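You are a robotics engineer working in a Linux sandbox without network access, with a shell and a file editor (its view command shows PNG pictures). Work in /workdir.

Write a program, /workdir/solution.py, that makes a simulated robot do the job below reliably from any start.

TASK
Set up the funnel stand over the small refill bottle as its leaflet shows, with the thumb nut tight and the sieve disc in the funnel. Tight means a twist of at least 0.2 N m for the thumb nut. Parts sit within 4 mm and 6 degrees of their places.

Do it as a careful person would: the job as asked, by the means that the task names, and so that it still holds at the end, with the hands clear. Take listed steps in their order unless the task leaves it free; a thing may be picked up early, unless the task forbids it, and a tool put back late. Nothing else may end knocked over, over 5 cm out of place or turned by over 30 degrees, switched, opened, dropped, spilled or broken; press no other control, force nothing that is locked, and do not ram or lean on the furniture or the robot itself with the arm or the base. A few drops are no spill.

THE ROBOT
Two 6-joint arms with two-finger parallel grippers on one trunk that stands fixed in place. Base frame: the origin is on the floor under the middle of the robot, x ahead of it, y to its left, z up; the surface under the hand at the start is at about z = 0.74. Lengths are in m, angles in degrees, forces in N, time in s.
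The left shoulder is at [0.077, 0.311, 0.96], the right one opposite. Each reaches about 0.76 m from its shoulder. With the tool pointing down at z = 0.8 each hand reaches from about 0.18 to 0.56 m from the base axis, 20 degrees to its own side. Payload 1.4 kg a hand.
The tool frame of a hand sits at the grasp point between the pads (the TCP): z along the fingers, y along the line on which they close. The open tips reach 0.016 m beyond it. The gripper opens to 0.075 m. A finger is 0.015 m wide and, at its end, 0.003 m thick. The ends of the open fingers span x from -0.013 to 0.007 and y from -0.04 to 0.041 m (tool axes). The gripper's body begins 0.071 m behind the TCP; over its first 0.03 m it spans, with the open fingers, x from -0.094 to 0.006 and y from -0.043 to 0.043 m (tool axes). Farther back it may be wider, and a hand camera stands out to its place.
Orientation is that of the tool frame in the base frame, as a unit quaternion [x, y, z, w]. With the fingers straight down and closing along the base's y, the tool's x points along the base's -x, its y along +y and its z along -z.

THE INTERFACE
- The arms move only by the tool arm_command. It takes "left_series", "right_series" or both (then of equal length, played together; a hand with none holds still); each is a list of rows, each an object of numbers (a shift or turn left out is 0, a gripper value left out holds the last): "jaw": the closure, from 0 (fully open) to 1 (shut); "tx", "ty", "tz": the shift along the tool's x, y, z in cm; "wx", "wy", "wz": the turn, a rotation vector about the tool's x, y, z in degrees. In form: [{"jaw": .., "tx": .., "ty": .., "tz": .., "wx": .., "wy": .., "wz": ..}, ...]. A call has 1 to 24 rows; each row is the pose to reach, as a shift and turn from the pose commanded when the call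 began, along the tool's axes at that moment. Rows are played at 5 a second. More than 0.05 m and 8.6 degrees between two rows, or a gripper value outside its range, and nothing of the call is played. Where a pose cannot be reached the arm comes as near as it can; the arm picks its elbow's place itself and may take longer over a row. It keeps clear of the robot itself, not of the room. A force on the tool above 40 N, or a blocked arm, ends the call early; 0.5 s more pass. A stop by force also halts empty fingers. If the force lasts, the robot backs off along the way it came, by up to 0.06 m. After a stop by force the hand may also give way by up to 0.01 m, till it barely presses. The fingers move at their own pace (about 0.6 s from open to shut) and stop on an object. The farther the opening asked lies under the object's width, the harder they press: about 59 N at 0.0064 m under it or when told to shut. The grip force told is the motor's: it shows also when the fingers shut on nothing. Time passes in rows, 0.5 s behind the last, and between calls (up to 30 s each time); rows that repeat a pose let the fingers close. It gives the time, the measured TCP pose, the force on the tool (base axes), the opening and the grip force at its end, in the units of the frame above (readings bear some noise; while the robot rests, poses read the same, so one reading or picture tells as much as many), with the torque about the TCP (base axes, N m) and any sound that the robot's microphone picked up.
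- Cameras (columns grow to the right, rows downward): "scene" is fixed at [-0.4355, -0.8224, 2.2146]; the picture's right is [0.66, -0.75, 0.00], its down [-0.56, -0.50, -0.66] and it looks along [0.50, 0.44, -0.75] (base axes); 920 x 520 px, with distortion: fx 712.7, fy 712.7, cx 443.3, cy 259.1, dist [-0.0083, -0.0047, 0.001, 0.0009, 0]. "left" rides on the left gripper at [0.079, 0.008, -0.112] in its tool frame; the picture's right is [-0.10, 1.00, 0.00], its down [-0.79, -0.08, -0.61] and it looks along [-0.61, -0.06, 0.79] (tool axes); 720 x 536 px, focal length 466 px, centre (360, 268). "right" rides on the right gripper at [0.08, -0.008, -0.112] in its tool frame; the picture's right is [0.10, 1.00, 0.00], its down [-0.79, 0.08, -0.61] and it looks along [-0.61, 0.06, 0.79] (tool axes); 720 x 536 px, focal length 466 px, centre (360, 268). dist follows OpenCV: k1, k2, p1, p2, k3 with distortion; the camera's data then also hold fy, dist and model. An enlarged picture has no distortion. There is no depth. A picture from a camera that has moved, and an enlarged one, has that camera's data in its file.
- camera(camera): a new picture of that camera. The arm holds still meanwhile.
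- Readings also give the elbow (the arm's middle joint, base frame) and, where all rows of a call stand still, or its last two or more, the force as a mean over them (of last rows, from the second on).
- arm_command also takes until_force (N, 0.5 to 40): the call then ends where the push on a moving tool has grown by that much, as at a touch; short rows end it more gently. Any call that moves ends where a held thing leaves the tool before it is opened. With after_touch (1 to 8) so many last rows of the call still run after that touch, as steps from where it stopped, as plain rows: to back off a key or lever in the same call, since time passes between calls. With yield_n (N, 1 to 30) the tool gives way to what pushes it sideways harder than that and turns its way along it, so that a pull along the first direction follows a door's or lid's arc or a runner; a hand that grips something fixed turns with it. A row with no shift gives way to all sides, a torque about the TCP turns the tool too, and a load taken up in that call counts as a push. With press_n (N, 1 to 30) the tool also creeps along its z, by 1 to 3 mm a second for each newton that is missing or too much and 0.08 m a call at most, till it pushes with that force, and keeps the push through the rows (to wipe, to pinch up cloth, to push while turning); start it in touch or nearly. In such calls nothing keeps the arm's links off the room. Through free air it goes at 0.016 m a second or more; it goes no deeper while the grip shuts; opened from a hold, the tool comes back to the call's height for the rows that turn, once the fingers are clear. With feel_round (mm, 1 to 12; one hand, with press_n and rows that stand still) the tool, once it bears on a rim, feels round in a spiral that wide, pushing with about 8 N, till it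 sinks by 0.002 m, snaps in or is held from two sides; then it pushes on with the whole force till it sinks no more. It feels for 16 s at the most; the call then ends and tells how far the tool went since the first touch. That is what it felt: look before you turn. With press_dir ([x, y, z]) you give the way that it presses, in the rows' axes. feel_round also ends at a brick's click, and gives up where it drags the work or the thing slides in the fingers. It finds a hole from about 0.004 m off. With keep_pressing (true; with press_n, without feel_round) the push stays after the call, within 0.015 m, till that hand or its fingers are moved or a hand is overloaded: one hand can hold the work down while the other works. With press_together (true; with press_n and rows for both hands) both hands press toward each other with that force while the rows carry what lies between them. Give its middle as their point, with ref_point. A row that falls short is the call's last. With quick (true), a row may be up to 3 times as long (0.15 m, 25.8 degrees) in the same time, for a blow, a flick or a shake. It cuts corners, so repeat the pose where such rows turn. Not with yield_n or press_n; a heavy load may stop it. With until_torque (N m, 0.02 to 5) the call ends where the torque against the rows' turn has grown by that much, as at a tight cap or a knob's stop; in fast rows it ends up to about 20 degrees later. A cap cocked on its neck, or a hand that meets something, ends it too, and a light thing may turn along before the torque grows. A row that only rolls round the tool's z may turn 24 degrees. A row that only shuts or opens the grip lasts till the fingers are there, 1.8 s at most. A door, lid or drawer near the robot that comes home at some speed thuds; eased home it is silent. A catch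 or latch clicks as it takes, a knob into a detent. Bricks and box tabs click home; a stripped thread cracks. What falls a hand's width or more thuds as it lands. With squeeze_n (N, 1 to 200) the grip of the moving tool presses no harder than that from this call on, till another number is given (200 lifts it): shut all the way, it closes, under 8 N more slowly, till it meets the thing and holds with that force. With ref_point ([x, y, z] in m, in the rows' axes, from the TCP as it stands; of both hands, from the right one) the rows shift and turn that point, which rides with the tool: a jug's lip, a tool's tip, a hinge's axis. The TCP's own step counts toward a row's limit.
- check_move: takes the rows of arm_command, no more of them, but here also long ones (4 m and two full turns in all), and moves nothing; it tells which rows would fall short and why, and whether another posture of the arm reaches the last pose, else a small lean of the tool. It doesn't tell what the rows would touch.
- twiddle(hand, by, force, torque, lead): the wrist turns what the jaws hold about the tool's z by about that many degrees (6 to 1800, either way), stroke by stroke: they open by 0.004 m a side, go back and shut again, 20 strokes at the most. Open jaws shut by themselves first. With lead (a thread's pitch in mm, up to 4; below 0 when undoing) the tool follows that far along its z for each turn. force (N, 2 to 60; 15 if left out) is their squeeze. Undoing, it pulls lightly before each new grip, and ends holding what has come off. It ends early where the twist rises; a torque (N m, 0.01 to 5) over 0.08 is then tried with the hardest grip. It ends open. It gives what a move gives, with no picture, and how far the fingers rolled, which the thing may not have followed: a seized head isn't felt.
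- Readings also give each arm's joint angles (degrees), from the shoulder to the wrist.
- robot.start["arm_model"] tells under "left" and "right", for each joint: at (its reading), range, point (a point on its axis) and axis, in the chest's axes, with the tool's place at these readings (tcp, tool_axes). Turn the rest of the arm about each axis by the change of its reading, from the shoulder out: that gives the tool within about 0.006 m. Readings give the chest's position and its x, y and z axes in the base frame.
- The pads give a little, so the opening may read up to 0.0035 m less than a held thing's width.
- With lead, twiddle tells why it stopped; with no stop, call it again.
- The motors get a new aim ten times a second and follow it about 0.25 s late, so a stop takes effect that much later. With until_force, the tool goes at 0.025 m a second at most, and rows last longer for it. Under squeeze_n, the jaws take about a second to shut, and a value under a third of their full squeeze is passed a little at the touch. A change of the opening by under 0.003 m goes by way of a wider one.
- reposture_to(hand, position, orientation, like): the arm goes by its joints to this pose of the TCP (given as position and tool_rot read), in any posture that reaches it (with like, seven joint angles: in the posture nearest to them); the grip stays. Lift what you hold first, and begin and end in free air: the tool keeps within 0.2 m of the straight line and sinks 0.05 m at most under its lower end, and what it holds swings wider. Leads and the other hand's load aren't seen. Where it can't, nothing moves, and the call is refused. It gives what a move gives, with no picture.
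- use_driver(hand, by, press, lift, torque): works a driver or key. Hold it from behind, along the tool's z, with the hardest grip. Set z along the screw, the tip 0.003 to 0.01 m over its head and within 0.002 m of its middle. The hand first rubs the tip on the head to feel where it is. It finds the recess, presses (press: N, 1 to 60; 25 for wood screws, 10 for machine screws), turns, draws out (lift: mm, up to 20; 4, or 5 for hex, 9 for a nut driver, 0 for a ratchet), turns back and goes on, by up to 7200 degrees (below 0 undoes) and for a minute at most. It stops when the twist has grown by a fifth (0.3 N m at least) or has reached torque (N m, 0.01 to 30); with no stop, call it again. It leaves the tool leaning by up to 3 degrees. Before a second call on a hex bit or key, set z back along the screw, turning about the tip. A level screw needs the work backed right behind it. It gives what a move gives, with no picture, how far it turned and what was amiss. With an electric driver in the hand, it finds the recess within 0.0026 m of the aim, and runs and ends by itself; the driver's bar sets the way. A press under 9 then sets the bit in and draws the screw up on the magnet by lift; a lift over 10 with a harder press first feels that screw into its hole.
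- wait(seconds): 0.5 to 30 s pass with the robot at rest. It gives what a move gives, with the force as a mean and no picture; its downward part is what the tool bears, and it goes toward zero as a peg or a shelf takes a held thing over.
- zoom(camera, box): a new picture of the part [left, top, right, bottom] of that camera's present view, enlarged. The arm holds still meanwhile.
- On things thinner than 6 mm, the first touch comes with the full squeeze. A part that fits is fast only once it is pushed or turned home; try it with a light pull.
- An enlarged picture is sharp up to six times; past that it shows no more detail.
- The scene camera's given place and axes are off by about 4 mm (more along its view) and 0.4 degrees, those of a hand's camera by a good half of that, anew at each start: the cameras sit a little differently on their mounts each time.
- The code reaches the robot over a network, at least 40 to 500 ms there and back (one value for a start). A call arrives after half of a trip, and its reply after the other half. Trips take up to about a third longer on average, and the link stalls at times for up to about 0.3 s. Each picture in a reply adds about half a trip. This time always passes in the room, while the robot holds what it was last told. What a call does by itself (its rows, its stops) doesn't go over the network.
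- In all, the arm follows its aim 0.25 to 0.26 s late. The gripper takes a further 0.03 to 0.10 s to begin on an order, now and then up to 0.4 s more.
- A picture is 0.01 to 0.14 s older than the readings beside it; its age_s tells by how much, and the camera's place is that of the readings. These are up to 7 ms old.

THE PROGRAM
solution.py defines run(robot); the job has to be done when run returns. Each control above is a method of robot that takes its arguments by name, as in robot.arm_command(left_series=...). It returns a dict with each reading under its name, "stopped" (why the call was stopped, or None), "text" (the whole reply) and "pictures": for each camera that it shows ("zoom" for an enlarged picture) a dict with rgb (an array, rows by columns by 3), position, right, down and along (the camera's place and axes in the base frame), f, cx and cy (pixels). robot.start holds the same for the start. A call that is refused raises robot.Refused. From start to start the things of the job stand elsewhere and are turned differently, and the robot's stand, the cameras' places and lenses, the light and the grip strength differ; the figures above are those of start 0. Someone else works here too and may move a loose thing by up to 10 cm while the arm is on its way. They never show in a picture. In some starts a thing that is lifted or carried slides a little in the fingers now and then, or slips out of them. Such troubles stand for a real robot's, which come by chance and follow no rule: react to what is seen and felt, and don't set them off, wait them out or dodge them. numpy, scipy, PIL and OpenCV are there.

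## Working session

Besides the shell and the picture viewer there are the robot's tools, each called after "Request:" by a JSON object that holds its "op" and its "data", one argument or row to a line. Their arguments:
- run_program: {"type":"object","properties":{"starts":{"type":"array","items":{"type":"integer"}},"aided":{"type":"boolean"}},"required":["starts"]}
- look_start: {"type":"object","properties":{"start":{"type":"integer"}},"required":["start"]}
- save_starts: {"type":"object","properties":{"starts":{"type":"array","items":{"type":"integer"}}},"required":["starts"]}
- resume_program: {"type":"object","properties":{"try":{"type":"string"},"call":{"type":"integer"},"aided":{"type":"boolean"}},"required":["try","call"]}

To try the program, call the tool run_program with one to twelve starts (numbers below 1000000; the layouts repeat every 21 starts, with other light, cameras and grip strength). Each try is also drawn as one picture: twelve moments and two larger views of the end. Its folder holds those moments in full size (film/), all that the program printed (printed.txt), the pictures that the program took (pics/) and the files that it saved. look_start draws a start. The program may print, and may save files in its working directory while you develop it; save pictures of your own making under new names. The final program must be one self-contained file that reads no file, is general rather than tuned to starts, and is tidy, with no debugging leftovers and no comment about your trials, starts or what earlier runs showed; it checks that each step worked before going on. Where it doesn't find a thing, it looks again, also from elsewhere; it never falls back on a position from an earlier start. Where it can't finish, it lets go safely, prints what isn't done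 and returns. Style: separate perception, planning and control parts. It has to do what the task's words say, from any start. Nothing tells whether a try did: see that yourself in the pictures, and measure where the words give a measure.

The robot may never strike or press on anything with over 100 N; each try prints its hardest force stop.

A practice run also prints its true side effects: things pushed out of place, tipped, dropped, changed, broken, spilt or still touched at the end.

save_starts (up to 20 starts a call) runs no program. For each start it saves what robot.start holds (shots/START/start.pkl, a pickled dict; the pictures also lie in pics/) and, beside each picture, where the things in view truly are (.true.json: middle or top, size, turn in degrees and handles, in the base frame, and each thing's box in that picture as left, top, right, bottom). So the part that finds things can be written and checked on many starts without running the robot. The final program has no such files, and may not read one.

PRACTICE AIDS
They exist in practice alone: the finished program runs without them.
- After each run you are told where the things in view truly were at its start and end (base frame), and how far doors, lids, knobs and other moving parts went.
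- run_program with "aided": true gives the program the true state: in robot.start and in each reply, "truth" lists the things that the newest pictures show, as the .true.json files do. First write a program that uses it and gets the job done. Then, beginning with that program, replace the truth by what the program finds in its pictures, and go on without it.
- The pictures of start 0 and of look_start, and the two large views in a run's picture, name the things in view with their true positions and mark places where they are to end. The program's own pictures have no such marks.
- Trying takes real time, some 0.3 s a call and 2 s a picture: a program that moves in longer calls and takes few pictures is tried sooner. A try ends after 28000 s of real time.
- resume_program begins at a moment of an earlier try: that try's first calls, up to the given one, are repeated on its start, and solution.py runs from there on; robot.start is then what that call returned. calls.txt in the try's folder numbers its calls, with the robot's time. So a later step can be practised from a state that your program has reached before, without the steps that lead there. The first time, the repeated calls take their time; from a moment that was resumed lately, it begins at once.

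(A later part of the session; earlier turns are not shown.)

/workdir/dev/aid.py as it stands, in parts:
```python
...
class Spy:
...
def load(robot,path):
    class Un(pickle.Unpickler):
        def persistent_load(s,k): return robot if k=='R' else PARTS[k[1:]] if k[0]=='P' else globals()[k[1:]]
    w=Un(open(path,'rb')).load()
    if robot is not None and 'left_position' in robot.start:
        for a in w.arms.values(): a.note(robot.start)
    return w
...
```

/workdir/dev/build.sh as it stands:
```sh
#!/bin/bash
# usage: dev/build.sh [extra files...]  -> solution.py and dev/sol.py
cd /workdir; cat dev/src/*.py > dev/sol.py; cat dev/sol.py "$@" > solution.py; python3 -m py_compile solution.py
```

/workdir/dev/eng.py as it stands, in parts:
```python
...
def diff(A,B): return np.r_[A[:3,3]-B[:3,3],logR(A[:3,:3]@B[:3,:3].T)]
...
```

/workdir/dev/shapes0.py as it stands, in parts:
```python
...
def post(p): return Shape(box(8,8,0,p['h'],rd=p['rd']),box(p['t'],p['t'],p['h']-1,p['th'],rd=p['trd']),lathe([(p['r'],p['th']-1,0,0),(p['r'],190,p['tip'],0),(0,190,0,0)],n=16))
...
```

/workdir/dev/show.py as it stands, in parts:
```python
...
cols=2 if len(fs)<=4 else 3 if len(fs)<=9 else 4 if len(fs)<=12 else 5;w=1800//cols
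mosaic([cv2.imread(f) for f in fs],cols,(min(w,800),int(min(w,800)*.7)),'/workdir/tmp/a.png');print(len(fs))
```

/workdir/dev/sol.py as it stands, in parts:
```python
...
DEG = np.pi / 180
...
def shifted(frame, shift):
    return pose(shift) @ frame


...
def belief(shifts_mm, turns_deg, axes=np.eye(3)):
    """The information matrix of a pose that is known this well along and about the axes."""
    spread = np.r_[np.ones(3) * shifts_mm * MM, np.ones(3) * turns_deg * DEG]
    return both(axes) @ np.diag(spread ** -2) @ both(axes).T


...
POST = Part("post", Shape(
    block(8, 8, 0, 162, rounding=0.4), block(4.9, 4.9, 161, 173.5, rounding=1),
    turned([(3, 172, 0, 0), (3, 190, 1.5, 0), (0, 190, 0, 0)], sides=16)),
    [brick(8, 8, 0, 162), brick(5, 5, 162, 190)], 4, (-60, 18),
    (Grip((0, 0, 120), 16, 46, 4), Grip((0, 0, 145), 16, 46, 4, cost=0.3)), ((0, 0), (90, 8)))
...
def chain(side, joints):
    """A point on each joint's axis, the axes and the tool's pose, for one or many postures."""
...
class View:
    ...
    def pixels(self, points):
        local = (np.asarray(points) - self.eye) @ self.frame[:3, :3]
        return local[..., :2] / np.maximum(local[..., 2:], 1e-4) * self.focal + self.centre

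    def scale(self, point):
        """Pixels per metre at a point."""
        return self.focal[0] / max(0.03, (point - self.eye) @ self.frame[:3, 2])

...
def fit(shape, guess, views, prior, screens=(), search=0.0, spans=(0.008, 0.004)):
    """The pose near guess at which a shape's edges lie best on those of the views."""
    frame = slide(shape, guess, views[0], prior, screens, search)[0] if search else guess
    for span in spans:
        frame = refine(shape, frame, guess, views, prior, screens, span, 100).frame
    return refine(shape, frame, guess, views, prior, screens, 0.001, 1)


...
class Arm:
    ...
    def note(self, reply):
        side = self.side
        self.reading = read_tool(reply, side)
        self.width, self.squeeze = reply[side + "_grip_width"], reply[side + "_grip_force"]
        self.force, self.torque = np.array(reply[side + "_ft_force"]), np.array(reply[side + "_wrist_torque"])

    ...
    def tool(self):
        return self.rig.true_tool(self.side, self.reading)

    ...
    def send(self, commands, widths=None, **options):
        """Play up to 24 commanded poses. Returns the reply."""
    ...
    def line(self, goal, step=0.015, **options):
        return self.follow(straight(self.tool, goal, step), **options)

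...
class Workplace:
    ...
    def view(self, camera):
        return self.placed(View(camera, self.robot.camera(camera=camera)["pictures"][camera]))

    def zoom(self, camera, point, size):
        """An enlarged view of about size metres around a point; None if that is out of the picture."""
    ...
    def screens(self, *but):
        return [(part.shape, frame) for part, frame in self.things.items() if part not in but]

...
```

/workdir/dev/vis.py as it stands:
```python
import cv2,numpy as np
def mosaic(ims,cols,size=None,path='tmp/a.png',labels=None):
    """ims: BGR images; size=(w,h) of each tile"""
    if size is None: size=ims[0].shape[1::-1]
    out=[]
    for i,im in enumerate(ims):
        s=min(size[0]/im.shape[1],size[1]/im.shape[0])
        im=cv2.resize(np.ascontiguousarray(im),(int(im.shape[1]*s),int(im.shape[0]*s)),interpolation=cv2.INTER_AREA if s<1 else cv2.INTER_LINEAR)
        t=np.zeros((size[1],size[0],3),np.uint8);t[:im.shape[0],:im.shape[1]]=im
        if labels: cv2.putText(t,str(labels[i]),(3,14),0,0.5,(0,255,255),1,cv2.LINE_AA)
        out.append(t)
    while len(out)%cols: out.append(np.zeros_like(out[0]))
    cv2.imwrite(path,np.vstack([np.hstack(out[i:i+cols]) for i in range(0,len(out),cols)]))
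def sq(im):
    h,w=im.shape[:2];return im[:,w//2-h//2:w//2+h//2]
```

View /workdir/runs/017_start20/film.png

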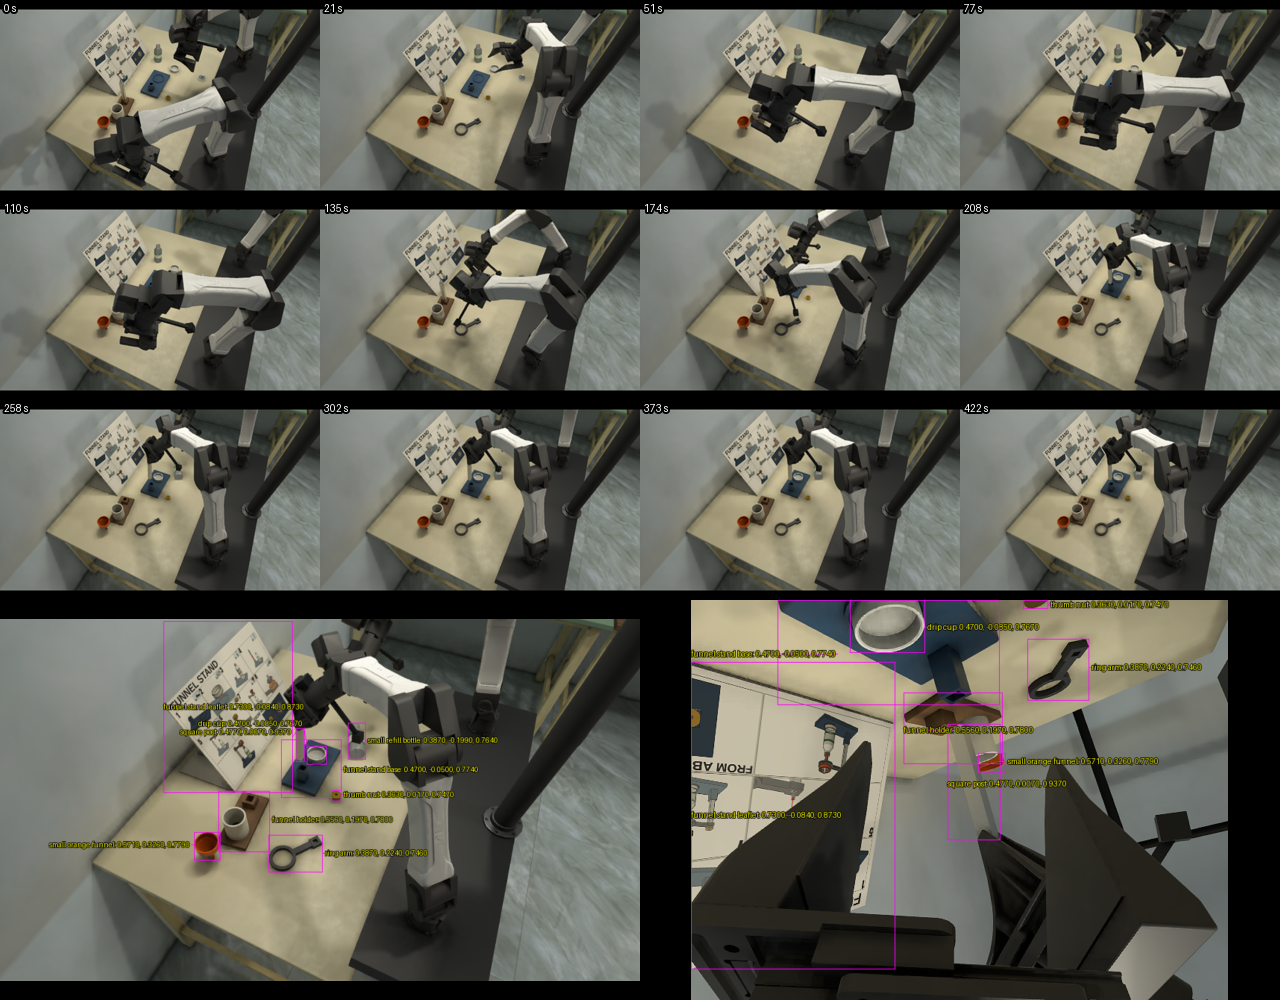

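```bash
cd /workdir && cat > tmp/p17.py <<'EOF'
import pickle,numpy as np,sys
import matplotlib;matplotlib.use('Agg');import matplotlib.pyplot as plt
L=pickle.load(open('runs/017_start20/log.pkl','rb'))
f,ax=plt.subplots(2,6,figsize=(20,8))
for i,s in enumerate(('left','right')):
    for j in range(6):
        l=[x for x in L if x['side']==s and x['j']==j]
        c=np.degrees([x['c'][j] for x in l]);q=np.degrees([x['q'][j] for x in l])
        ax[i,j].plot(c,q,'.-');ax[i,j].plot(c,c,'k:');ax[i,j].plot(c[0],q[0],'ro');ax[i,j].set_title(f'{s} {j}');ax[i,j].grid()
plt.tight_layout();plt.savefig('tmp/a.png',dpi=80)
EOF
python tmp/p17.py
```

```text
Traceback (most recent call last):
  File "/workdir/tmp/p17.py", line 2, in <module>
    import matplotlib;matplotlib.use('Agg');import matplotlib.pyplot as plt
    ^^^^^^^^^^^^^^^^^
ModuleNotFoundError: No module named 'matplotlib'
```

```bash
cd /workdir && cat >> dev/vis.py <<'EOF'
def plot(series,title='',size=(400,330),diag=False):
    """series: list of (x,y)"""
    im=np.full((size[1],size[0],3),255,np.uint8)
    xs=np.concatenate([np.asarray(s[0],float) for s in series]);ys=np.concatenate([np.asarray(s[1],float) for s in series])
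    x0,x1,y0,y1=xs.min(),xs.max(),ys.min(),ys.max()
    if diag: x0=y0=min(x0,y0);x1=y1=max(x1,y1)
    P=lambda x,y:(int(45+(x-x0)/(x1-x0+1e-9)*(size[0]-55)),int(size[1]-22-(y-y0)/(y1-y0+1e-9)*(size[1]-45)))
    for t in np.linspace(0,1,5):
        x=x0+t*(x1-x0);y=y0+t*(y1-y0)
        cv2.line(im,P(x,y0),P(x,y1),(220,220,220));cv2.line(im,P(x0,y),P(x1,y),(220,220,220))
        cv2.putText(im,f'{x:.3g}',(P(x,y0)[0]-15,size[1]-5),0,.4,(0,0,0));cv2.putText(im,f'{y:.3g}',(0,P(x0,y)[1]+4),0,.4,(0,0,0))
    if diag: cv2.line(im,P(x0,y0),P(x1,y1),(150,150,150))
    for (x,y),c in zip(series,[(200,0,0),(0,0,220),(0,150,0),(180,0,180),(0,160,200),(90,90,90)]*5):
        pts=[P(a,b) for a,b in zip(x,y)]
        for a,b in zip(pts,pts[1:]): cv2.line(im,a,b,c,1,cv2.LINE_AA)
        for a in pts: cv2.circle(im,a,2,c,-1)
        cv2.circle(im,pts[0],5,c,1)
    cv2.putText(im,title,(60,14),0,.5,(0,0,0));return im
EOF
cat > tmp/p17.py <<'EOF'
import pickle,numpy as np,sys
sys.path.insert(0,'dev');from vis import *
L=pickle.load(open('runs/017_start20/log.pkl','rb'))
ims=[]
for i,s in enumerate(('left','right')):
    for j in range(6):
        l=[x for x in L if x['side']==s and x['j']==j]
        c=np.degrees([x['c'][j] for x in l]);q=np.degrees([x['q'][j] for x in l]);c0=c[-1]
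        ims.append(plot([(c-c0,q-c0)],f'{s} {j} at {c0:.0f}',diag=True))
mosaic(ims,4)
print(np.diff([x['t'] for x in L])[:10])
EOF
python tmp/p17.py; sed -n '70,100p' runs/017_start20/calls.txt | cut -c1-150;  sed -n '70,100p' runs/016_start20/calls.txt | cut -c1-100
```

```text
[0.8 0.7 0.8 0.7 0.8 0.7 0.8 0.8 0.7 0.8]
70 157.2 s arm_command
71 157.2 s camera
72 158.5 s arm_command
73 159.7 s arm_command
74 161.8 s arm_command
75 163.0 s arm_command
76 163.0 s camera
77 167.5 s arm_command
78 168.3 s arm_command
79 173.6 s arm_command
80 173.6 s camera
81 173.8 s zoom
82 174.0 s zoom
83 174.8 s arm_command
84 175.6 s arm_command
85 176.4 s arm_command
86 177.1 s arm_command
87 177.9 s arm_command
88 178.7 s arm_command
89 179.8 s arm_command
90 179.9 s camera
91 180.1 s zoom
92 180.4 s zoom
93 181.2 s arm_command
94 182.6 s arm_command
95 184.2 s arm_command
96 184.2 s camera
97 189.8 s arm_command
98 190.8 s arm_command
99 194.3 s arm_command
100 194.4 s camera
70 157.2 s arm_command
71 157.3 s camera
72 158.6 s arm_command
73 159.7 s arm_command
74 161.9 s arm_command
75 163.1 s arm_command
76 163.1 s camera
77 167.6 s arm_command
78 168.4 s arm_command
79 173.7 s arm_command
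80 173.7 s camera
81 173.9 s zoom
82 174.1 s zoom
83 175.0 s arm_command
84 175.7 s arm_command
85 176.5 s arm_command
86 177.3 s arm_command
87 178.0 s arm_command
88 178.8 s arm_command
89 179.7 s arm_command
90 179.8 s camera
91 180.1 s zoom
92 180.3 s zoom
93 181.2 s arm_command
94 182.7 s arm_command
95 184.3 s arm_command
96 184.3 s camera
97 189.9 s arm_command
98 190.9 s arm_command
99 194.5 s arm_command
100 194.6 s camera
```

View /workdir/tmp/a.png

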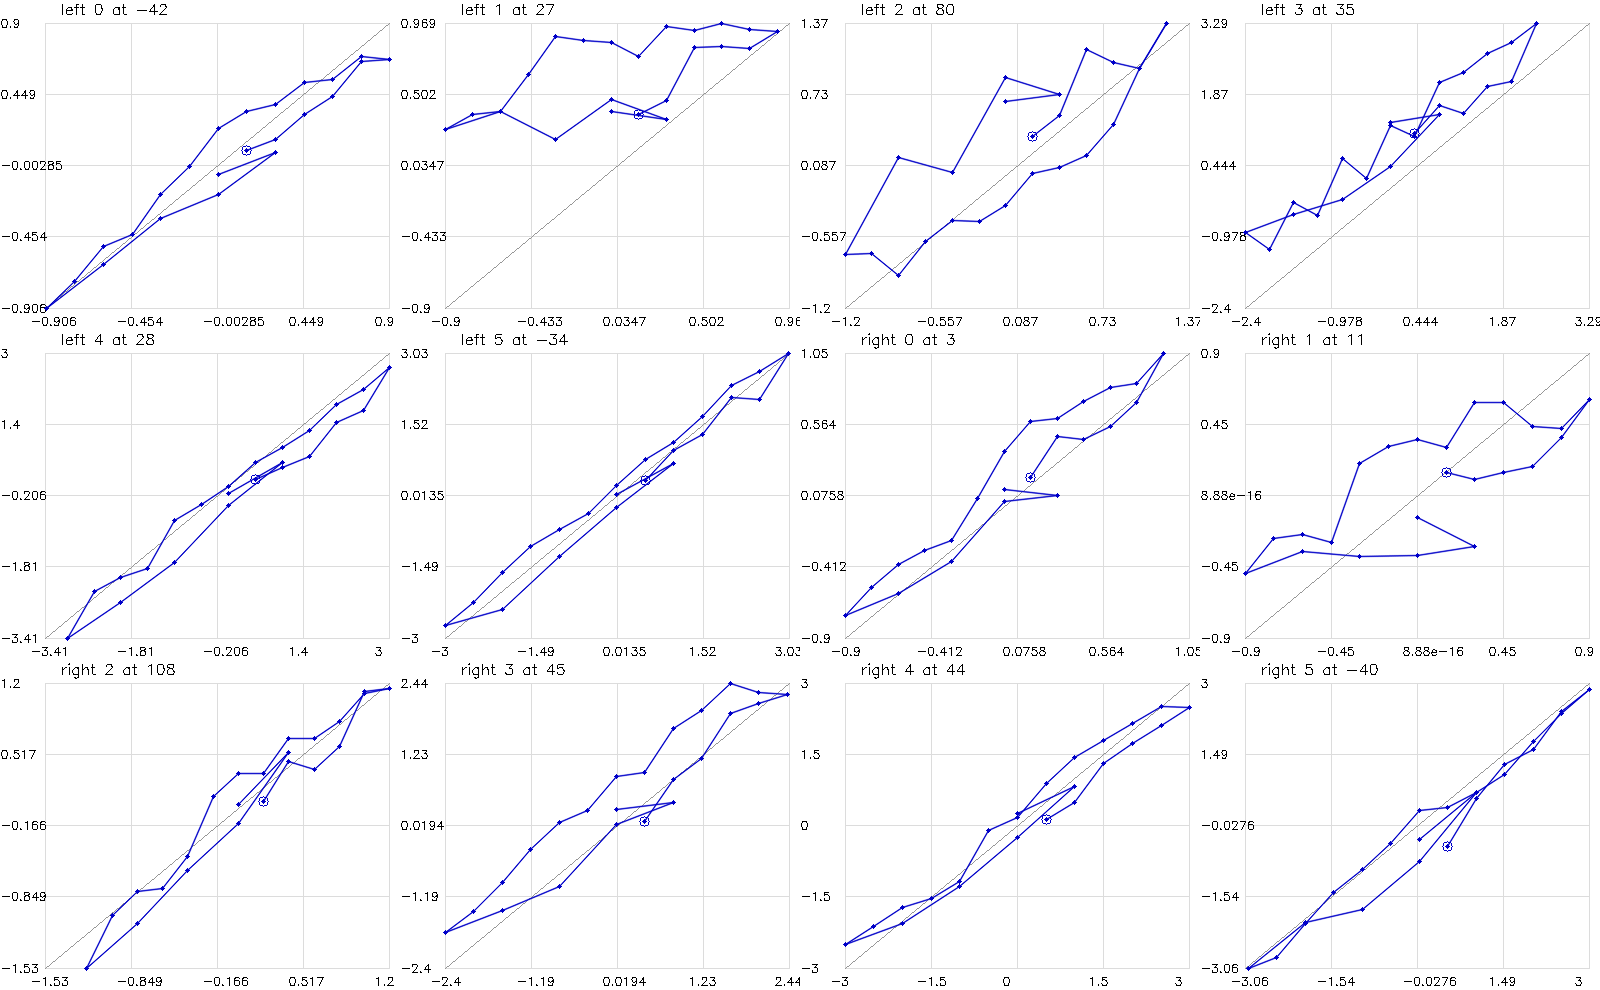

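```bash
cd /workdir && cat > tmp/p17.py <<'EOF'
import pickle,numpy as np,sys
sys.path.insert(0,'dev');from vis import *
np.set_printoptions(precision=2,suppress=True,linewidth=200)
L=pickle.load(open('runs/017_start20/log.pkl','rb'))
ims=[]
for x in L[20:50]: print(np.degrees(x['c']),np.degrees(x['q']),x['ja'],x['T'][:3,3]*1e3,x['F'],x['M'])
for x in L[140:145]: print(np.degrees(x['c']),np.degrees(x['q']),x['ja'],x['T'][:3,3]*1e3,x['F'],x['M'])
EOF
python tmp/p17.py; python -c "
import pickle;s=pickle.load(open('shots/0/start.pkl','rb'));print(s['arm_model']);print(s['text'][:1500])"
```

```text
[-42.11  26.65  80.09  34.56  28.34 -34.26] [-42.29  27.01  80.65  35.38  27.85 -34.43] [42.3, 27.0, 0.0, 80.7, 35.3, 117.9, 34.4] [469.1   3.1 970.3] [ 5.2 -6.7  1.3] [0.05 0.03 0.08]
[-41.81  26.65  80.09  34.56  28.34 -34.26] [-42.03  27.04  80.77  35.1   27.93 -34.35] [42.0, 27.0, 0.0, 80.8, 35.1, 117.9, 34.4] [471.    4.9 969.9] [ 0.9 -1.3 -0.1] [0.01 0.04 0.  ]
[-42.11  26.65  80.09  34.56  28.34 -34.26] [-42.17  27.06  80.69  35.22  28.01 -34.48] [42.2, 27.0, 0.0, 80.7, 35.2, 117.9, 34.4] [470.3   4.1 970.1] [-0.6  0.4 -1.6] [-0.07 -0.02 -0.05]
[-42.11  26.8   80.09  34.56  28.34 -34.26] [-42.16  27.02  80.77  35.09  27.88 -34.37] [42.2, 27.0, 0.0, 80.7, 35.1, 117.9, 34.4] [470.3   3.8 970.1] [ 0.8  0.  -1. ] [ 0.02  0.04 -0.01]
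[-42.11  26.95  80.09  34.56  28.34 -34.26] [-42.27  27.11  80.57  35.25  27.96 -34.21] [42.3, 27.1, 0.0, 80.7, 35.1, 117.9, 34.1] [470.    3.2 970.3] [ 4.3 -4.4  0.5] [ 0.06  0.12 -0.02]
[-42.11  27.1   80.09  34.56  28.34 -34.26] [-42.11  27.46  80.17  35.57  27.85 -34.29] [42.1, 27.4, 0.0, 80.3, 35.5, 117.9, 34.4] [471.    3.7 969.2] [-3.   2.5 -2.1] [ 0.   -0.05 -0.01]
[-42.11  27.25  80.09  34.56  28.34 -34.26] [-42.11  27.46  80.26  35.48  27.85 -34.29] [42.1, 27.5, 0.0, 80.3, 35.5, 117.9, 34.3] [471.    3.7 968.8] [-0.6  1.8 -1. ] [0.   0.04 0.01]
[-42.11  27.4   80.09  34.56  28.34 -34.26] [-42.12  27.45  80.43  35.24  27.96 -34.37] [42.1, 27.5, 0.0, 80.4, 35.3, 117.9, 34.3] [471.2   3.7 968.3] [ 0.2 -1.  -0.1] [ 0.03 -0.01 -0.03]
[-42.11  27.55  80.09  34.56  28.34 -34.26] [-42.1   27.56  80.36  35.3   27.88 -34.4 ] [42.1, 27.5, 0.0, 80.4, 35.2, 117.9, 34.4] [471.3   3.6 967.7] [-0.1  0.1  0. ] [0.03 0.03 0.01]
[-42.11  27.4   80.09  34.56  28.34 -34.26] [-42.16  27.58  80.33  35.34  27.92 -34.46] [42.2, 27.5, 0.0, 80.4, 35.3, 117.9, 34.4] [471.    3.2 967.7] [-1.4  1.2 -1.9] [ 0.01  0.02 -0.04]
[-42.11  27.25  80.09  34.56  28.34 -34.26] [-42.3   27.62  80.3   35.35  27.97 -34.46] [42.3, 27.6, 0.0, 80.4, 35.3, 117.9, 34.4] [470.4   2.3 967.5] [-6.6  7.1 -2.9] [ 0.    0.07 -0.1 ]
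[-42.11  27.1   80.09  34.56  28.34 -34.26] [-42.06  27.57  80.23  35.49  27.99 -34.47] [42.0, 27.5, 0.0, 80.4, 35.3, 117.9, 34.4] [471.5   4.2 968.1] [ 2.1 -1.9 -1.7] [-0.05 -0.06 -0.01]
[-42.11  26.95  80.09  34.56  28.34 -34.26] [-42.22  27.6   79.87  35.7   28.01 -34.46] [42.2, 27.6, 0.0, 79.9, 35.7, 117.9, 34.4] [471.2   2.7 969.8] [-1.8  2.1 -1.6] [-0.02 -0.01 -0.03]
[-42.11  26.8   80.09  34.56  28.34 -34.26] [-42.15  27.4   80.36  34.98  27.9  -34.19] [42.1, 27.5, 0.0, 80.3, 35.1, 117.9, 34.2] [471.9   2.7 969.7] [ 2.9 -3.2  1.2] [0.03 0.03 0.02]
[-42.11  26.65  80.09  34.56  28.34 -34.26] [-42.09  27.49  80.23  35.17  27.89 -34.17] [42.1, 27.5, 0.0, 80.3, 35.2, 117.9, 34.2] [472.1   3.2 969.4] [-0.5  0.3 -2.3] [-0.01 -0.04 -0.01]
[-42.11  26.5   80.09  34.56  28.34 -34.26] [-42.07  27.51  80.14  35.32  28.01 -34.26] [42.0, 27.4, 0.0, 80.2, 35.3, 117.9, 34.2] [472.2   3.7 969.6] [ 1.5 -2.  -2.4] [-0.06 -0.07  0.01]
[-42.11  26.35  80.09  34.56  28.34 -34.26] [-42.26  27.53  80.    35.41  28.18 -34.38] [42.2, 27.5, 0.0, 80.1, 35.4, 118.1, 34.4] [471.6   2.5 970.2] [ 1.5 -0.6 -1.2] [-0.03  0.02 -0.04]
[-42.11  26.2   80.09  34.56  28.34 -34.26] [-41.94  27.28  80.17  35.25  27.85 -34.24] [42.0, 27.3, 0.0, 80.1, 35.3, 117.9, 34.3] [472.7   4.2 971.3] [ 7.  -8.8  0.8] [0.06 0.09 0.11]
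[-42.11  26.05  80.09  34.56  28.34 -34.26] [-42.24  27.04  80.23  35.26  27.9  -34.35] [42.3, 27.1, 0.0, 80.1, 35.4, 118.0, 34.3] [471.    2.3 973. ] [-1.6  1.3 -3. ] [-0.08 -0.07 -0.04]
[-42.11  25.9   80.09  34.56  28.34 -34.26] [-42.12  27.02  80.07  35.67  27.92 -34.28] [42.1, 27.0, 0.0, 80.1, 35.6, 117.9, 34.3] [471.    3.8 973.4] [ 0.4 -0.5 -2.1] [-0.06 -0.02  0.  ]
[-42.11  25.75  80.09  34.56  28.34 -34.26] [-42.2   26.92  80.04  35.75  27.94 -34.46] [42.2, 27.0, 0.0, 79.9, 35.9, 118.0, 34.5] [470.5   3.3 974.3] [ 3.4 -2.5 -2.1] [ 0.03  0.06 -0.07]
[-42.11  26.05  80.09  34.56  28.34 -34.26] [-42.23  27.04  79.97  35.66  27.81 -34.41] [42.3, 27.1, 0.0, 79.9, 35.7, 117.9, 34.4] [470.6   2.4 973.8] [-3.9  3.5 -4.4] [-0.13 -0.03  0.03]
[-42.11  26.35  80.09  34.56  28.34 -34.26] [-42.02  26.86  80.56  35.14  27.93 -34.38] [42.0, 26.9, 0.0, 80.4, 35.2, 117.9, 34.4] [471.5   4.5 972.7] [ 6.9 -7.1  2. ] [0.13 0.08 0.06]
[-42.11  26.65  80.09  34.56  28.34 -34.26] [-42.16  27.12  80.34  35.38  28.03 -34.3 ] [42.2, 27.0, 0.0, 80.5, 35.2, 118.0, 34.2] [471.    3.8 971.5] [-0.6  0.1 -1.1] [-0.01  0.02  0.  ]
[-42.11  26.95  80.09  34.56  28.34 -34.26] [-42.02  26.99  80.93  34.95  27.87 -34.48] [42.0, 27.1, 0.0, 80.8, 35.1, 117.9, 34.5] [470.9   4.8 969.6] [-6.4  7.2 -4.8] [ 0.   -0.16 -0.01]
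[-42.11  26.65  80.09  34.56  28.34 -34.26] [-42.03  27.04  80.39  35.41  28.03 -34.43] [42.0, 27.0, 0.0, 80.4, 35.4, 117.9, 34.4] [471.4   4.8 971.8] [ 3.5 -4.7  0.1] [0.02 0.   0.05]
[-42.11  26.65  80.29  34.56  28.34 -34.26] [-42.05  27.05  80.44  35.37  27.86 -34.39] [42.1, 27.0, 0.0, 80.5, 35.4, 117.9, 34.4] [471.    4.3 971.4] [-0.3  0.8 -0.8] [0.04 0.02 0.02]
[-42.11  26.65  80.49  34.56  28.34 -34.26] [-42.12  27.01  80.62  35.34  28.03 -34.56] [42.1, 27.0, 0.0, 80.7, 35.3, 117.9, 34.5] [470.4   4.5 970.7] [ 2.5 -2.3  0.8] [0.04 0.03 0.  ]
[-42.11  26.65  80.69  34.56  28.34 -34.26] [-42.25  27.04  81.22  35.02  27.95 -34.17] [42.2, 27.1, 0.0, 81.2, 35.0, 118.0, 34.2] [468.8   4.5 967.3] [-4.8  5.7 -4.2] [-0.15 -0.07  0.01]
[-42.11  26.65  80.89  34.56  28.34 -34.26] [-42.08  27.09  81.1   35.44  27.96 -34.34] [42.1, 27.0, 0.0, 81.1, 35.4, 117.9, 34.4] [468.9   6.3 966.8] [-2.   0.7 -1.7] [-0.02  0.03  0.  ]
[  2.96  10.54 107.6   45.46  43.88 -39.77] [  2.96  10.68 107.44  45.35  43.7  -39.43] [2.9, 10.8, 0.0, 107.3, 45.5, 46.3, -39.6] [ 396.1 -187.8  942.5] [-0.7  0.4  0.1] [-0.01  0.01 -0.03]
[  3.11  10.54 107.6   45.46  43.88 -39.77] [  3.05  10.76 107.36  45.51  43.79 -39.55] [3.1, 10.7, 0.0, 107.3, 45.5, 46.3, -39.5] [ 395.7 -187.1  942.5] [ 0.4 -2.1  0.4] [-0.04 -0.01 -0.01]
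[  3.26  10.54 107.6   45.46  43.88 -39.77] [  3.22  10.8  107.23  45.64  43.67 -39.49] [3.2, 10.7, 0.0, 107.3, 45.5, 46.3, -39.5] [ 395.5 -186.4  942.6] [ 1.2  0.2 -0.5] [-0.02 -0.02  0.02]
[  3.41  10.54 107.6   45.46  43.88 -39.77] [  3.56  10.7  107.38  45.55  43.59 -39.43] [3.5, 10.8, 0.0, 107.4, 45.5, 46.3, -39.5] [ 394.5 -184.6  942.4] [-0.8  0.7  0.6] [0.   0.02 0.03]
[  3.26  10.54 107.6   45.46  43.88 -39.77] [  3.35  10.77 107.42  45.48  43.67 -39.64] [3.3, 10.8, 0.0, 107.4, 45.6, 46.3, -39.7] [ 395.  -185.7  941.9] [-7.2  1.4 -1.6] [-0.01 -0.04 -0.05]
{'left': {'at': [-32.86, 4.95, 0.0, 100.1, 74.91, 90.64, -32.81], 'range': [[-148.0, 173.0], [-88.0, 118.0], [0.0, 0.0], [2.0, 175.0], [-88.0, 88.0], [2.0, 178.0], [-118.0, 118.0]], 'point': [[0.06, 0.3, -0.0409], [0.0768, 0.3108, 0.0], [0.0768, 0.3108, 0.0], [0.096, 0.3232, 0.263], [0.3078, 0.46, 0.2573], [0.341, 0.4815, 0.1833], [0.3076, 0.4604, 0.148]], 'axis': [[0.0, 0.0, -1.0], [-0.5426, 0.84, 0.0], [0.0, 0.0, 0.0], [-0.5426, 0.84, 0.0], [-0.5426, 0.84, 0.0], [0.84, 0.5426, 0.0006], [0.0056, -0.0097, 0.9999]], 'slides': [False, False, False, False, False, False, False], 'tcp': [0.2629, 0.4616, 0.0173], 'tool_axes': [[-1.0, -0.0009, 0.0056], [-0.0008, 1.0, 0.0097], [-0.0056, 0.0097, -0.9999]]}, 'right': {'at': [-33.82, 5.0, 0.0, 100.04, 74.64, 90.59, -33.93], 'range': [[-148.0, 173.0], [-88.0, 118.0], [0.0, 0.0], [2.0, 175.0], [-88.0, 88.0], [2.0, 178.0], [-118.0, 118.0]], 'point': [[0.06, -0.3, -0.0409], [0.0766, -0.3111, 0.0], [0.0766, -0.3111, 0.0], [0.0957, -0.3239, 0.263], [0.3052, -0.4643, 0.2574], [0.3384, -0.4865, 0.1836], [0.3055, -0.465, 0.1481]], 'axis': [[0.0, 0.0, 1.0], [0.5566, 0.8308, 0.0], [0.0, 0.0, 0.0], [0.5566, 0.8308, 0.0], [0.5566, 0.8308, 0.0], [-0.8307, 0.5566, -0.0057], [-0.001, -0.0117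, -0.9999]], 'slides': [False, False, False, False, False, False, False], 'tcp': [0.2614, -0.4666, 0.0171], 'tool_axes': [[-1.0, -0.0019, 0.001], [-0.0019, 0.9999, -0.0117], [-0.001, -0.0117, -0.9999]]}}
time: 0.0
left_position: [0.2629, 0.4616, 0.9774]
left_tool_rot: [0.0, 1.0, 0.005, -0.003]
left_ft_force: [-0.5, 0.0, 0.5]
left_wrist_torque: [0.0, 0.01, 0.0]
left_grip_width: 0.0748
left_grip_force: 0.1
left_joint angles: [-32.9, 5.0, 0.0, 100.1, 74.9, 90.6, -32.8]
left_elbow: [0.0958, 0.3224, 1.2233]
right_position: [0.2614, -0.4667, 0.977]
right_tool_rot: [-0.001, 1.0, -0.006, -0.001]
right_ft_force: [0.4, 0.3, 0.7]
right_wrist_torque: [-0.02, 0.0, 0.0]
right_grip_width: 0.0751
right_grip_force: 0.1
right_joint angles: [-33.8, 5.0, 0.0, 100.0, 74.6, 90.6, -33.9]
right_elbow: [0.0987, -0.3266, 1.2224]
chest position: [-0.0001, 0.0, 0.9601]
chest axes: [[1.0, 0.0, 0.0], [0.0, 1.0, 0.0], [0.0, 0.0, 1.0]]
```

```bash
cd /workdir && cat > dev/exp018.py <<'EOF'
def run(robot):
    robot=Spy(robot);w=load(robot,'/workdir/runs/016_start20/post.pkl');a=w.arms['left']
    def p(tag,r): a.note(r);print(tag,r['time'],r['left_joint angles'],a.reading[:3,3]*1e3,a.force)
    def cam(n):
        for i in range(n):
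            v=w.view('left');z=w.zoom('scene',(a.tool@a.load[1])[:3,3],.15)
            f=fit(POST.shape,a.tool@a.load[1],[z],belief(4,1.5),w.screens(),.008)
            print('   cam',v.told[:3,3]*1e3,'foot px',z.pixels(f.frame[:3,3]),round(z.scale(f.frame[:3,3])/1e3,2))
    for i in range(3): p('wait',robot.wait(seconds=.5))
    cam(2)
    for i in range(4): p('still',a.send([a.command]));cam(1)
    for i in range(3): p('wait',robot.wait(seconds=.5))
    c=a.command
    for i in range(5): p('up',a.send([shifted(c,(i+1)*.001*Z)]));cam(1);p('  wait',robot.wait(seconds=.5))
EOF
dev/build.sh dev/aid.py dev/exp018.py
```

```text
(no output)
```

Request:
{"op": "resume_program", "data": {
  "try": "016_start20",
  "call": 111,
  "aided": true
}}

```text
start 20: the program ran to its end; ended at 230 s after 42 calls; force stops 0; side effects: fs post is still touched; picture: runs/018_start20/film.png
truly, at the start (base frame, m): drip cup middle [0.414, -0.21, 0.749], turned -23.0 degrees; small refill bottle middle [0.547, -0.246, 0.802], turned 73.0 degrees; square post middle [0.564, 0.147, 0.849], turned -82.0 degrees; ring arm middle [0.387, 0.224, 0.746], turned 54.0 degrees; small orange funnel middle [0.571, 0.326, 0.779], turned -146.0 degrees; sieve disc middle [0.236, -0.217, 0.755], turned -174.0 degrees; thumb nut middle [0.363, 0.017, 0.747], turned 9.0 degrees; funnel stand base middle [0.47, -0.05, 0.774], turned -90.0 degrees; funnel holder middle [0.556, 0.197, 0.78], turned -82.0 degrees
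truly, at the end (base frame, m): drip cup middle [0.47, -0.085, 0.767], turned 30.0 degrees; small refill bottle middle [0.387, -0.199, 0.764], turned 25.0 degrees; square post middle [0.477, 0.007, 0.914], turned -89.0 degrees; ring arm middle [0.387, 0.224, 0.746], turned 54.0 degrees; small orange funnel middle [0.571, 0.326, 0.779], turned -146.0 degrees; thumb nut middle [0.363, 0.017, 0.747], turned 9.0 degrees; funnel stand base middle [0.47, -0.05, 0.774], turned -90.0 degrees; funnel holder middle [0.556, 0.197, 0.78], turned -82.0 degrees; funnel stand leaflet middle [0.73, -0.084, 0.873], turned -89.0 degrees
wait 210.0 [42.1, 27.2, 0.0, 86.5, 29.1, 117.9, 34.3] [469.    5.5 944.4] [ 0.  -0.6 -0.1]
wait 211.1 [42.1, 27.2, 0.0, 86.5, 29.1, 117.9, 34.3] [469.    5.5 944.4] [ 1.  -0.4  0.3]
wait 212.1 [42.1, 27.2, 0.0, 86.5, 29.1, 117.9, 34.3] [469.    5.5 944.4] [ 0.9 -1.2 -0.6]
   cam [332.3  11.1 966.8] foot px [486.68 270.64] 3.1
   cam [332.3  11.1 966.8] foot px [486.7  270.65] 3.1
still 213.4 [42.1, 27.2, 0.0, 86.5, 29.1, 117.9, 34.3] [469.    5.5 944.4] [ 1.  -0.2 -0.3]
   cam [332.3  11.1 966.8] foot px [486.77 270.65] 3.1
still 214.5 [42.2, 27.2, 0.0, 86.5, 29.1, 117.9, 34.3] [469.    5.5 944.4] [0.4 0.1 0. ]
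   cam [332.3  11.1 966.8] foot px [486.87 270.65] 3.1
still 215.5 [42.2, 27.2, 0.0, 86.5, 29.1, 117.9, 34.3] [469.    5.5 944.3] [ 0.5  0.9 -1.2]
   cam [332.3  11.1 966.8] foot px [486.93 270.66] 3.1
still 216.5 [42.2, 27.2, 0.0, 86.5, 29.1, 117.9, 34.3] [469.    5.5 944.3] [ 1.   0.1 -0.9]
   cam [332.2  11.1 966.7] foot px [487.01 270.66] 3.1
wait 217.8 [42.2, 27.2, 0.0, 86.5, 29.1, 117.9, 34.3] [469.    5.5 944.3] [ 0.3 -0.5 -1.2]
wait 218.9 [42.2, 27.2, 0.0, 86.5, 29.1, 117.9, 34.3] [469.    5.5 944.3] [-0.3 -0.7 -1.4]
wait 219.9 [42.2, 27.2, 0.0, 86.5, 29.1, 117.9, 34.3] [468.9   5.5 944.3] [ 0.2 -0.1 -0.7]
up 220.7 [42.2, 27.2, 0.0, 86.5, 29.1, 118.0, 34.3] [468.9   5.3 944.1] [-1.6  1.1 -1.8]
   cam [332.2  10.9 966.6] foot px [487.7  267.56] 3.13
  wait 222.0 [42.2, 27.2, 0.0, 86.5, 29.1, 118.0, 34.3] [468.9   5.3 944.2] [-0.7  1.6 -0.8]
up 222.8 [42.2, 27.3, 0.0, 86.1, 29.2, 118.0, 34.3] [469.5   3.9 946.1] [-6.2  7.4 -5. ]
   cam [333.1   9.8 967.9] foot px [484.72 267.64] 3.1
  wait 224.1 [42.2, 27.2, 0.0, 86.1, 29.2, 118.0, 34.3] [469.8   4.3 946.3] [-1.9  2.3 -0.9]
up 224.9 [42.2, 27.3, 0.0, 85.9, 29.3, 118.0, 34.3] [470.2   3.8 947.1] [-5.8  6.3 -3.3]
   cam [333.6  10.1 968.8] foot px [486.64 269.9 ] 3.1
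  wait 226.2 [42.2, 27.3, 0.0, 85.9, 29.3, 118.0, 34.3] [470.3   3.8 947.3] [-1.9  1.1 -2.2]
up 227.0 [42.2, 27.3, 0.0, 85.7, 29.4, 118.0, 34.3] [470.8   3.9 948.2] [-2.3  1.7 -1.1]
   cam [333.9  10.  969.7] foot px [489.12 266.9 ] 3.1
  wait 228.3 [42.2, 27.3, 0.0, 85.7, 29.4, 118.0, 34.3] [470.8   3.8 948.2] [-1.5  2.6 -1.1]
up 229.1 [42.2, 27.3, 0.0, 85.7, 29.5, 118.0, 34.3] [470.6   3.9 948.2] [-1.7  2.1 -1.1]
   cam [333.7  10.  969.8] foot px [487.22 267.26] 3.1
  wait 230.4 [42.2, 27.3, 0.0, 85.7, 29.4, 118.0, 34.3] [470.6   3.8 948.2] [-1.6  1.2 -2.2]
```

```bash
cd /workdir && cat > tmp/p17.py <<'EOF'
import pickle,numpy as np,sys
sys.path.insert(0,'dev');from vis import *;from sol import *
np.set_printoptions(precision=2,suppress=True,linewidth=200)
L=pickle.load(open('runs/017_start20/log.pkl','rb'))
ims=[]
for s in ('left','right'):
    l=[x for x in L if x['side']==s];tau=[];e=[]
    for x in l:
        P,A,T=chain(s,x['q']);tau.append(np.cross(A,T[:3,3]-P)@x['F']+A@x['M']);e.append(np.degrees(x['c']-x['q']))
    tau=np.array(tau);e=np.array(e)
    for j in range(6):
        k=np.polyfit(e[:,j]*DEG,tau[:,j],1);print(s,j,k,np.std(tau[:,j]),np.std(e[:,j]),np.mean(e[:,j]))
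        ims.append(plot([(e[i:i+1,j],tau[i:i+1,j]) for i in range(len(e))][:30]+[],f'{s} {j}'))
        im=ims[-1]=plot([(np.sort(e[:,j]),tau[np.argsort(e[:,j]),j])],f'{s} {j}')
mosaic(ims,4)
EOF
python tmp/p17.py
```

```text
left 0 [29.44 -0.03] 0.5017308124383609 0.09691089944047034 0.013760196801802458
left 1 [-30.34   0.4 ] 0.6974194576149753 0.1900219026865068 -0.5195306711919093
left 2 [-0.04  0.55] 1.5649818093001373 0.36425901098586444 -0.20883317436172527
left 3 [-15.99  -0.04] 1.109226693760132 0.32175474508214275 -0.8272503799423411
left 4 [ 2.45 -0.09] 0.17438615150526118 0.15157698028022806 0.35409410352252924
left 5 [-1.13  0.  ] 0.1451985930685143 0.15630403972704882 0.019057651676007016
right 0 [-0.64 -0.  ] 0.547352911518236 0.1426020827754617 0.030805316860149524
right 1 [-17.77   0.06] 0.35448701955132905 0.1664605148128247 -0.04746492877081656
right 2 [7.03 0.05] 1.0318750097197682 0.2258984527750191 0.025681517696929508
right 3 [-7.56 -0.03] 0.6484426887762452 0.27466009421373394 -0.19617545599952732
right 4 [-5.28 -0.02] 0.15461413965229118 0.17466675282386732 0.06443767429975449
right 5 [-1.06 -0.  ] 0.10404075109904098 0.2182283350331166 0.1278771826324321
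```

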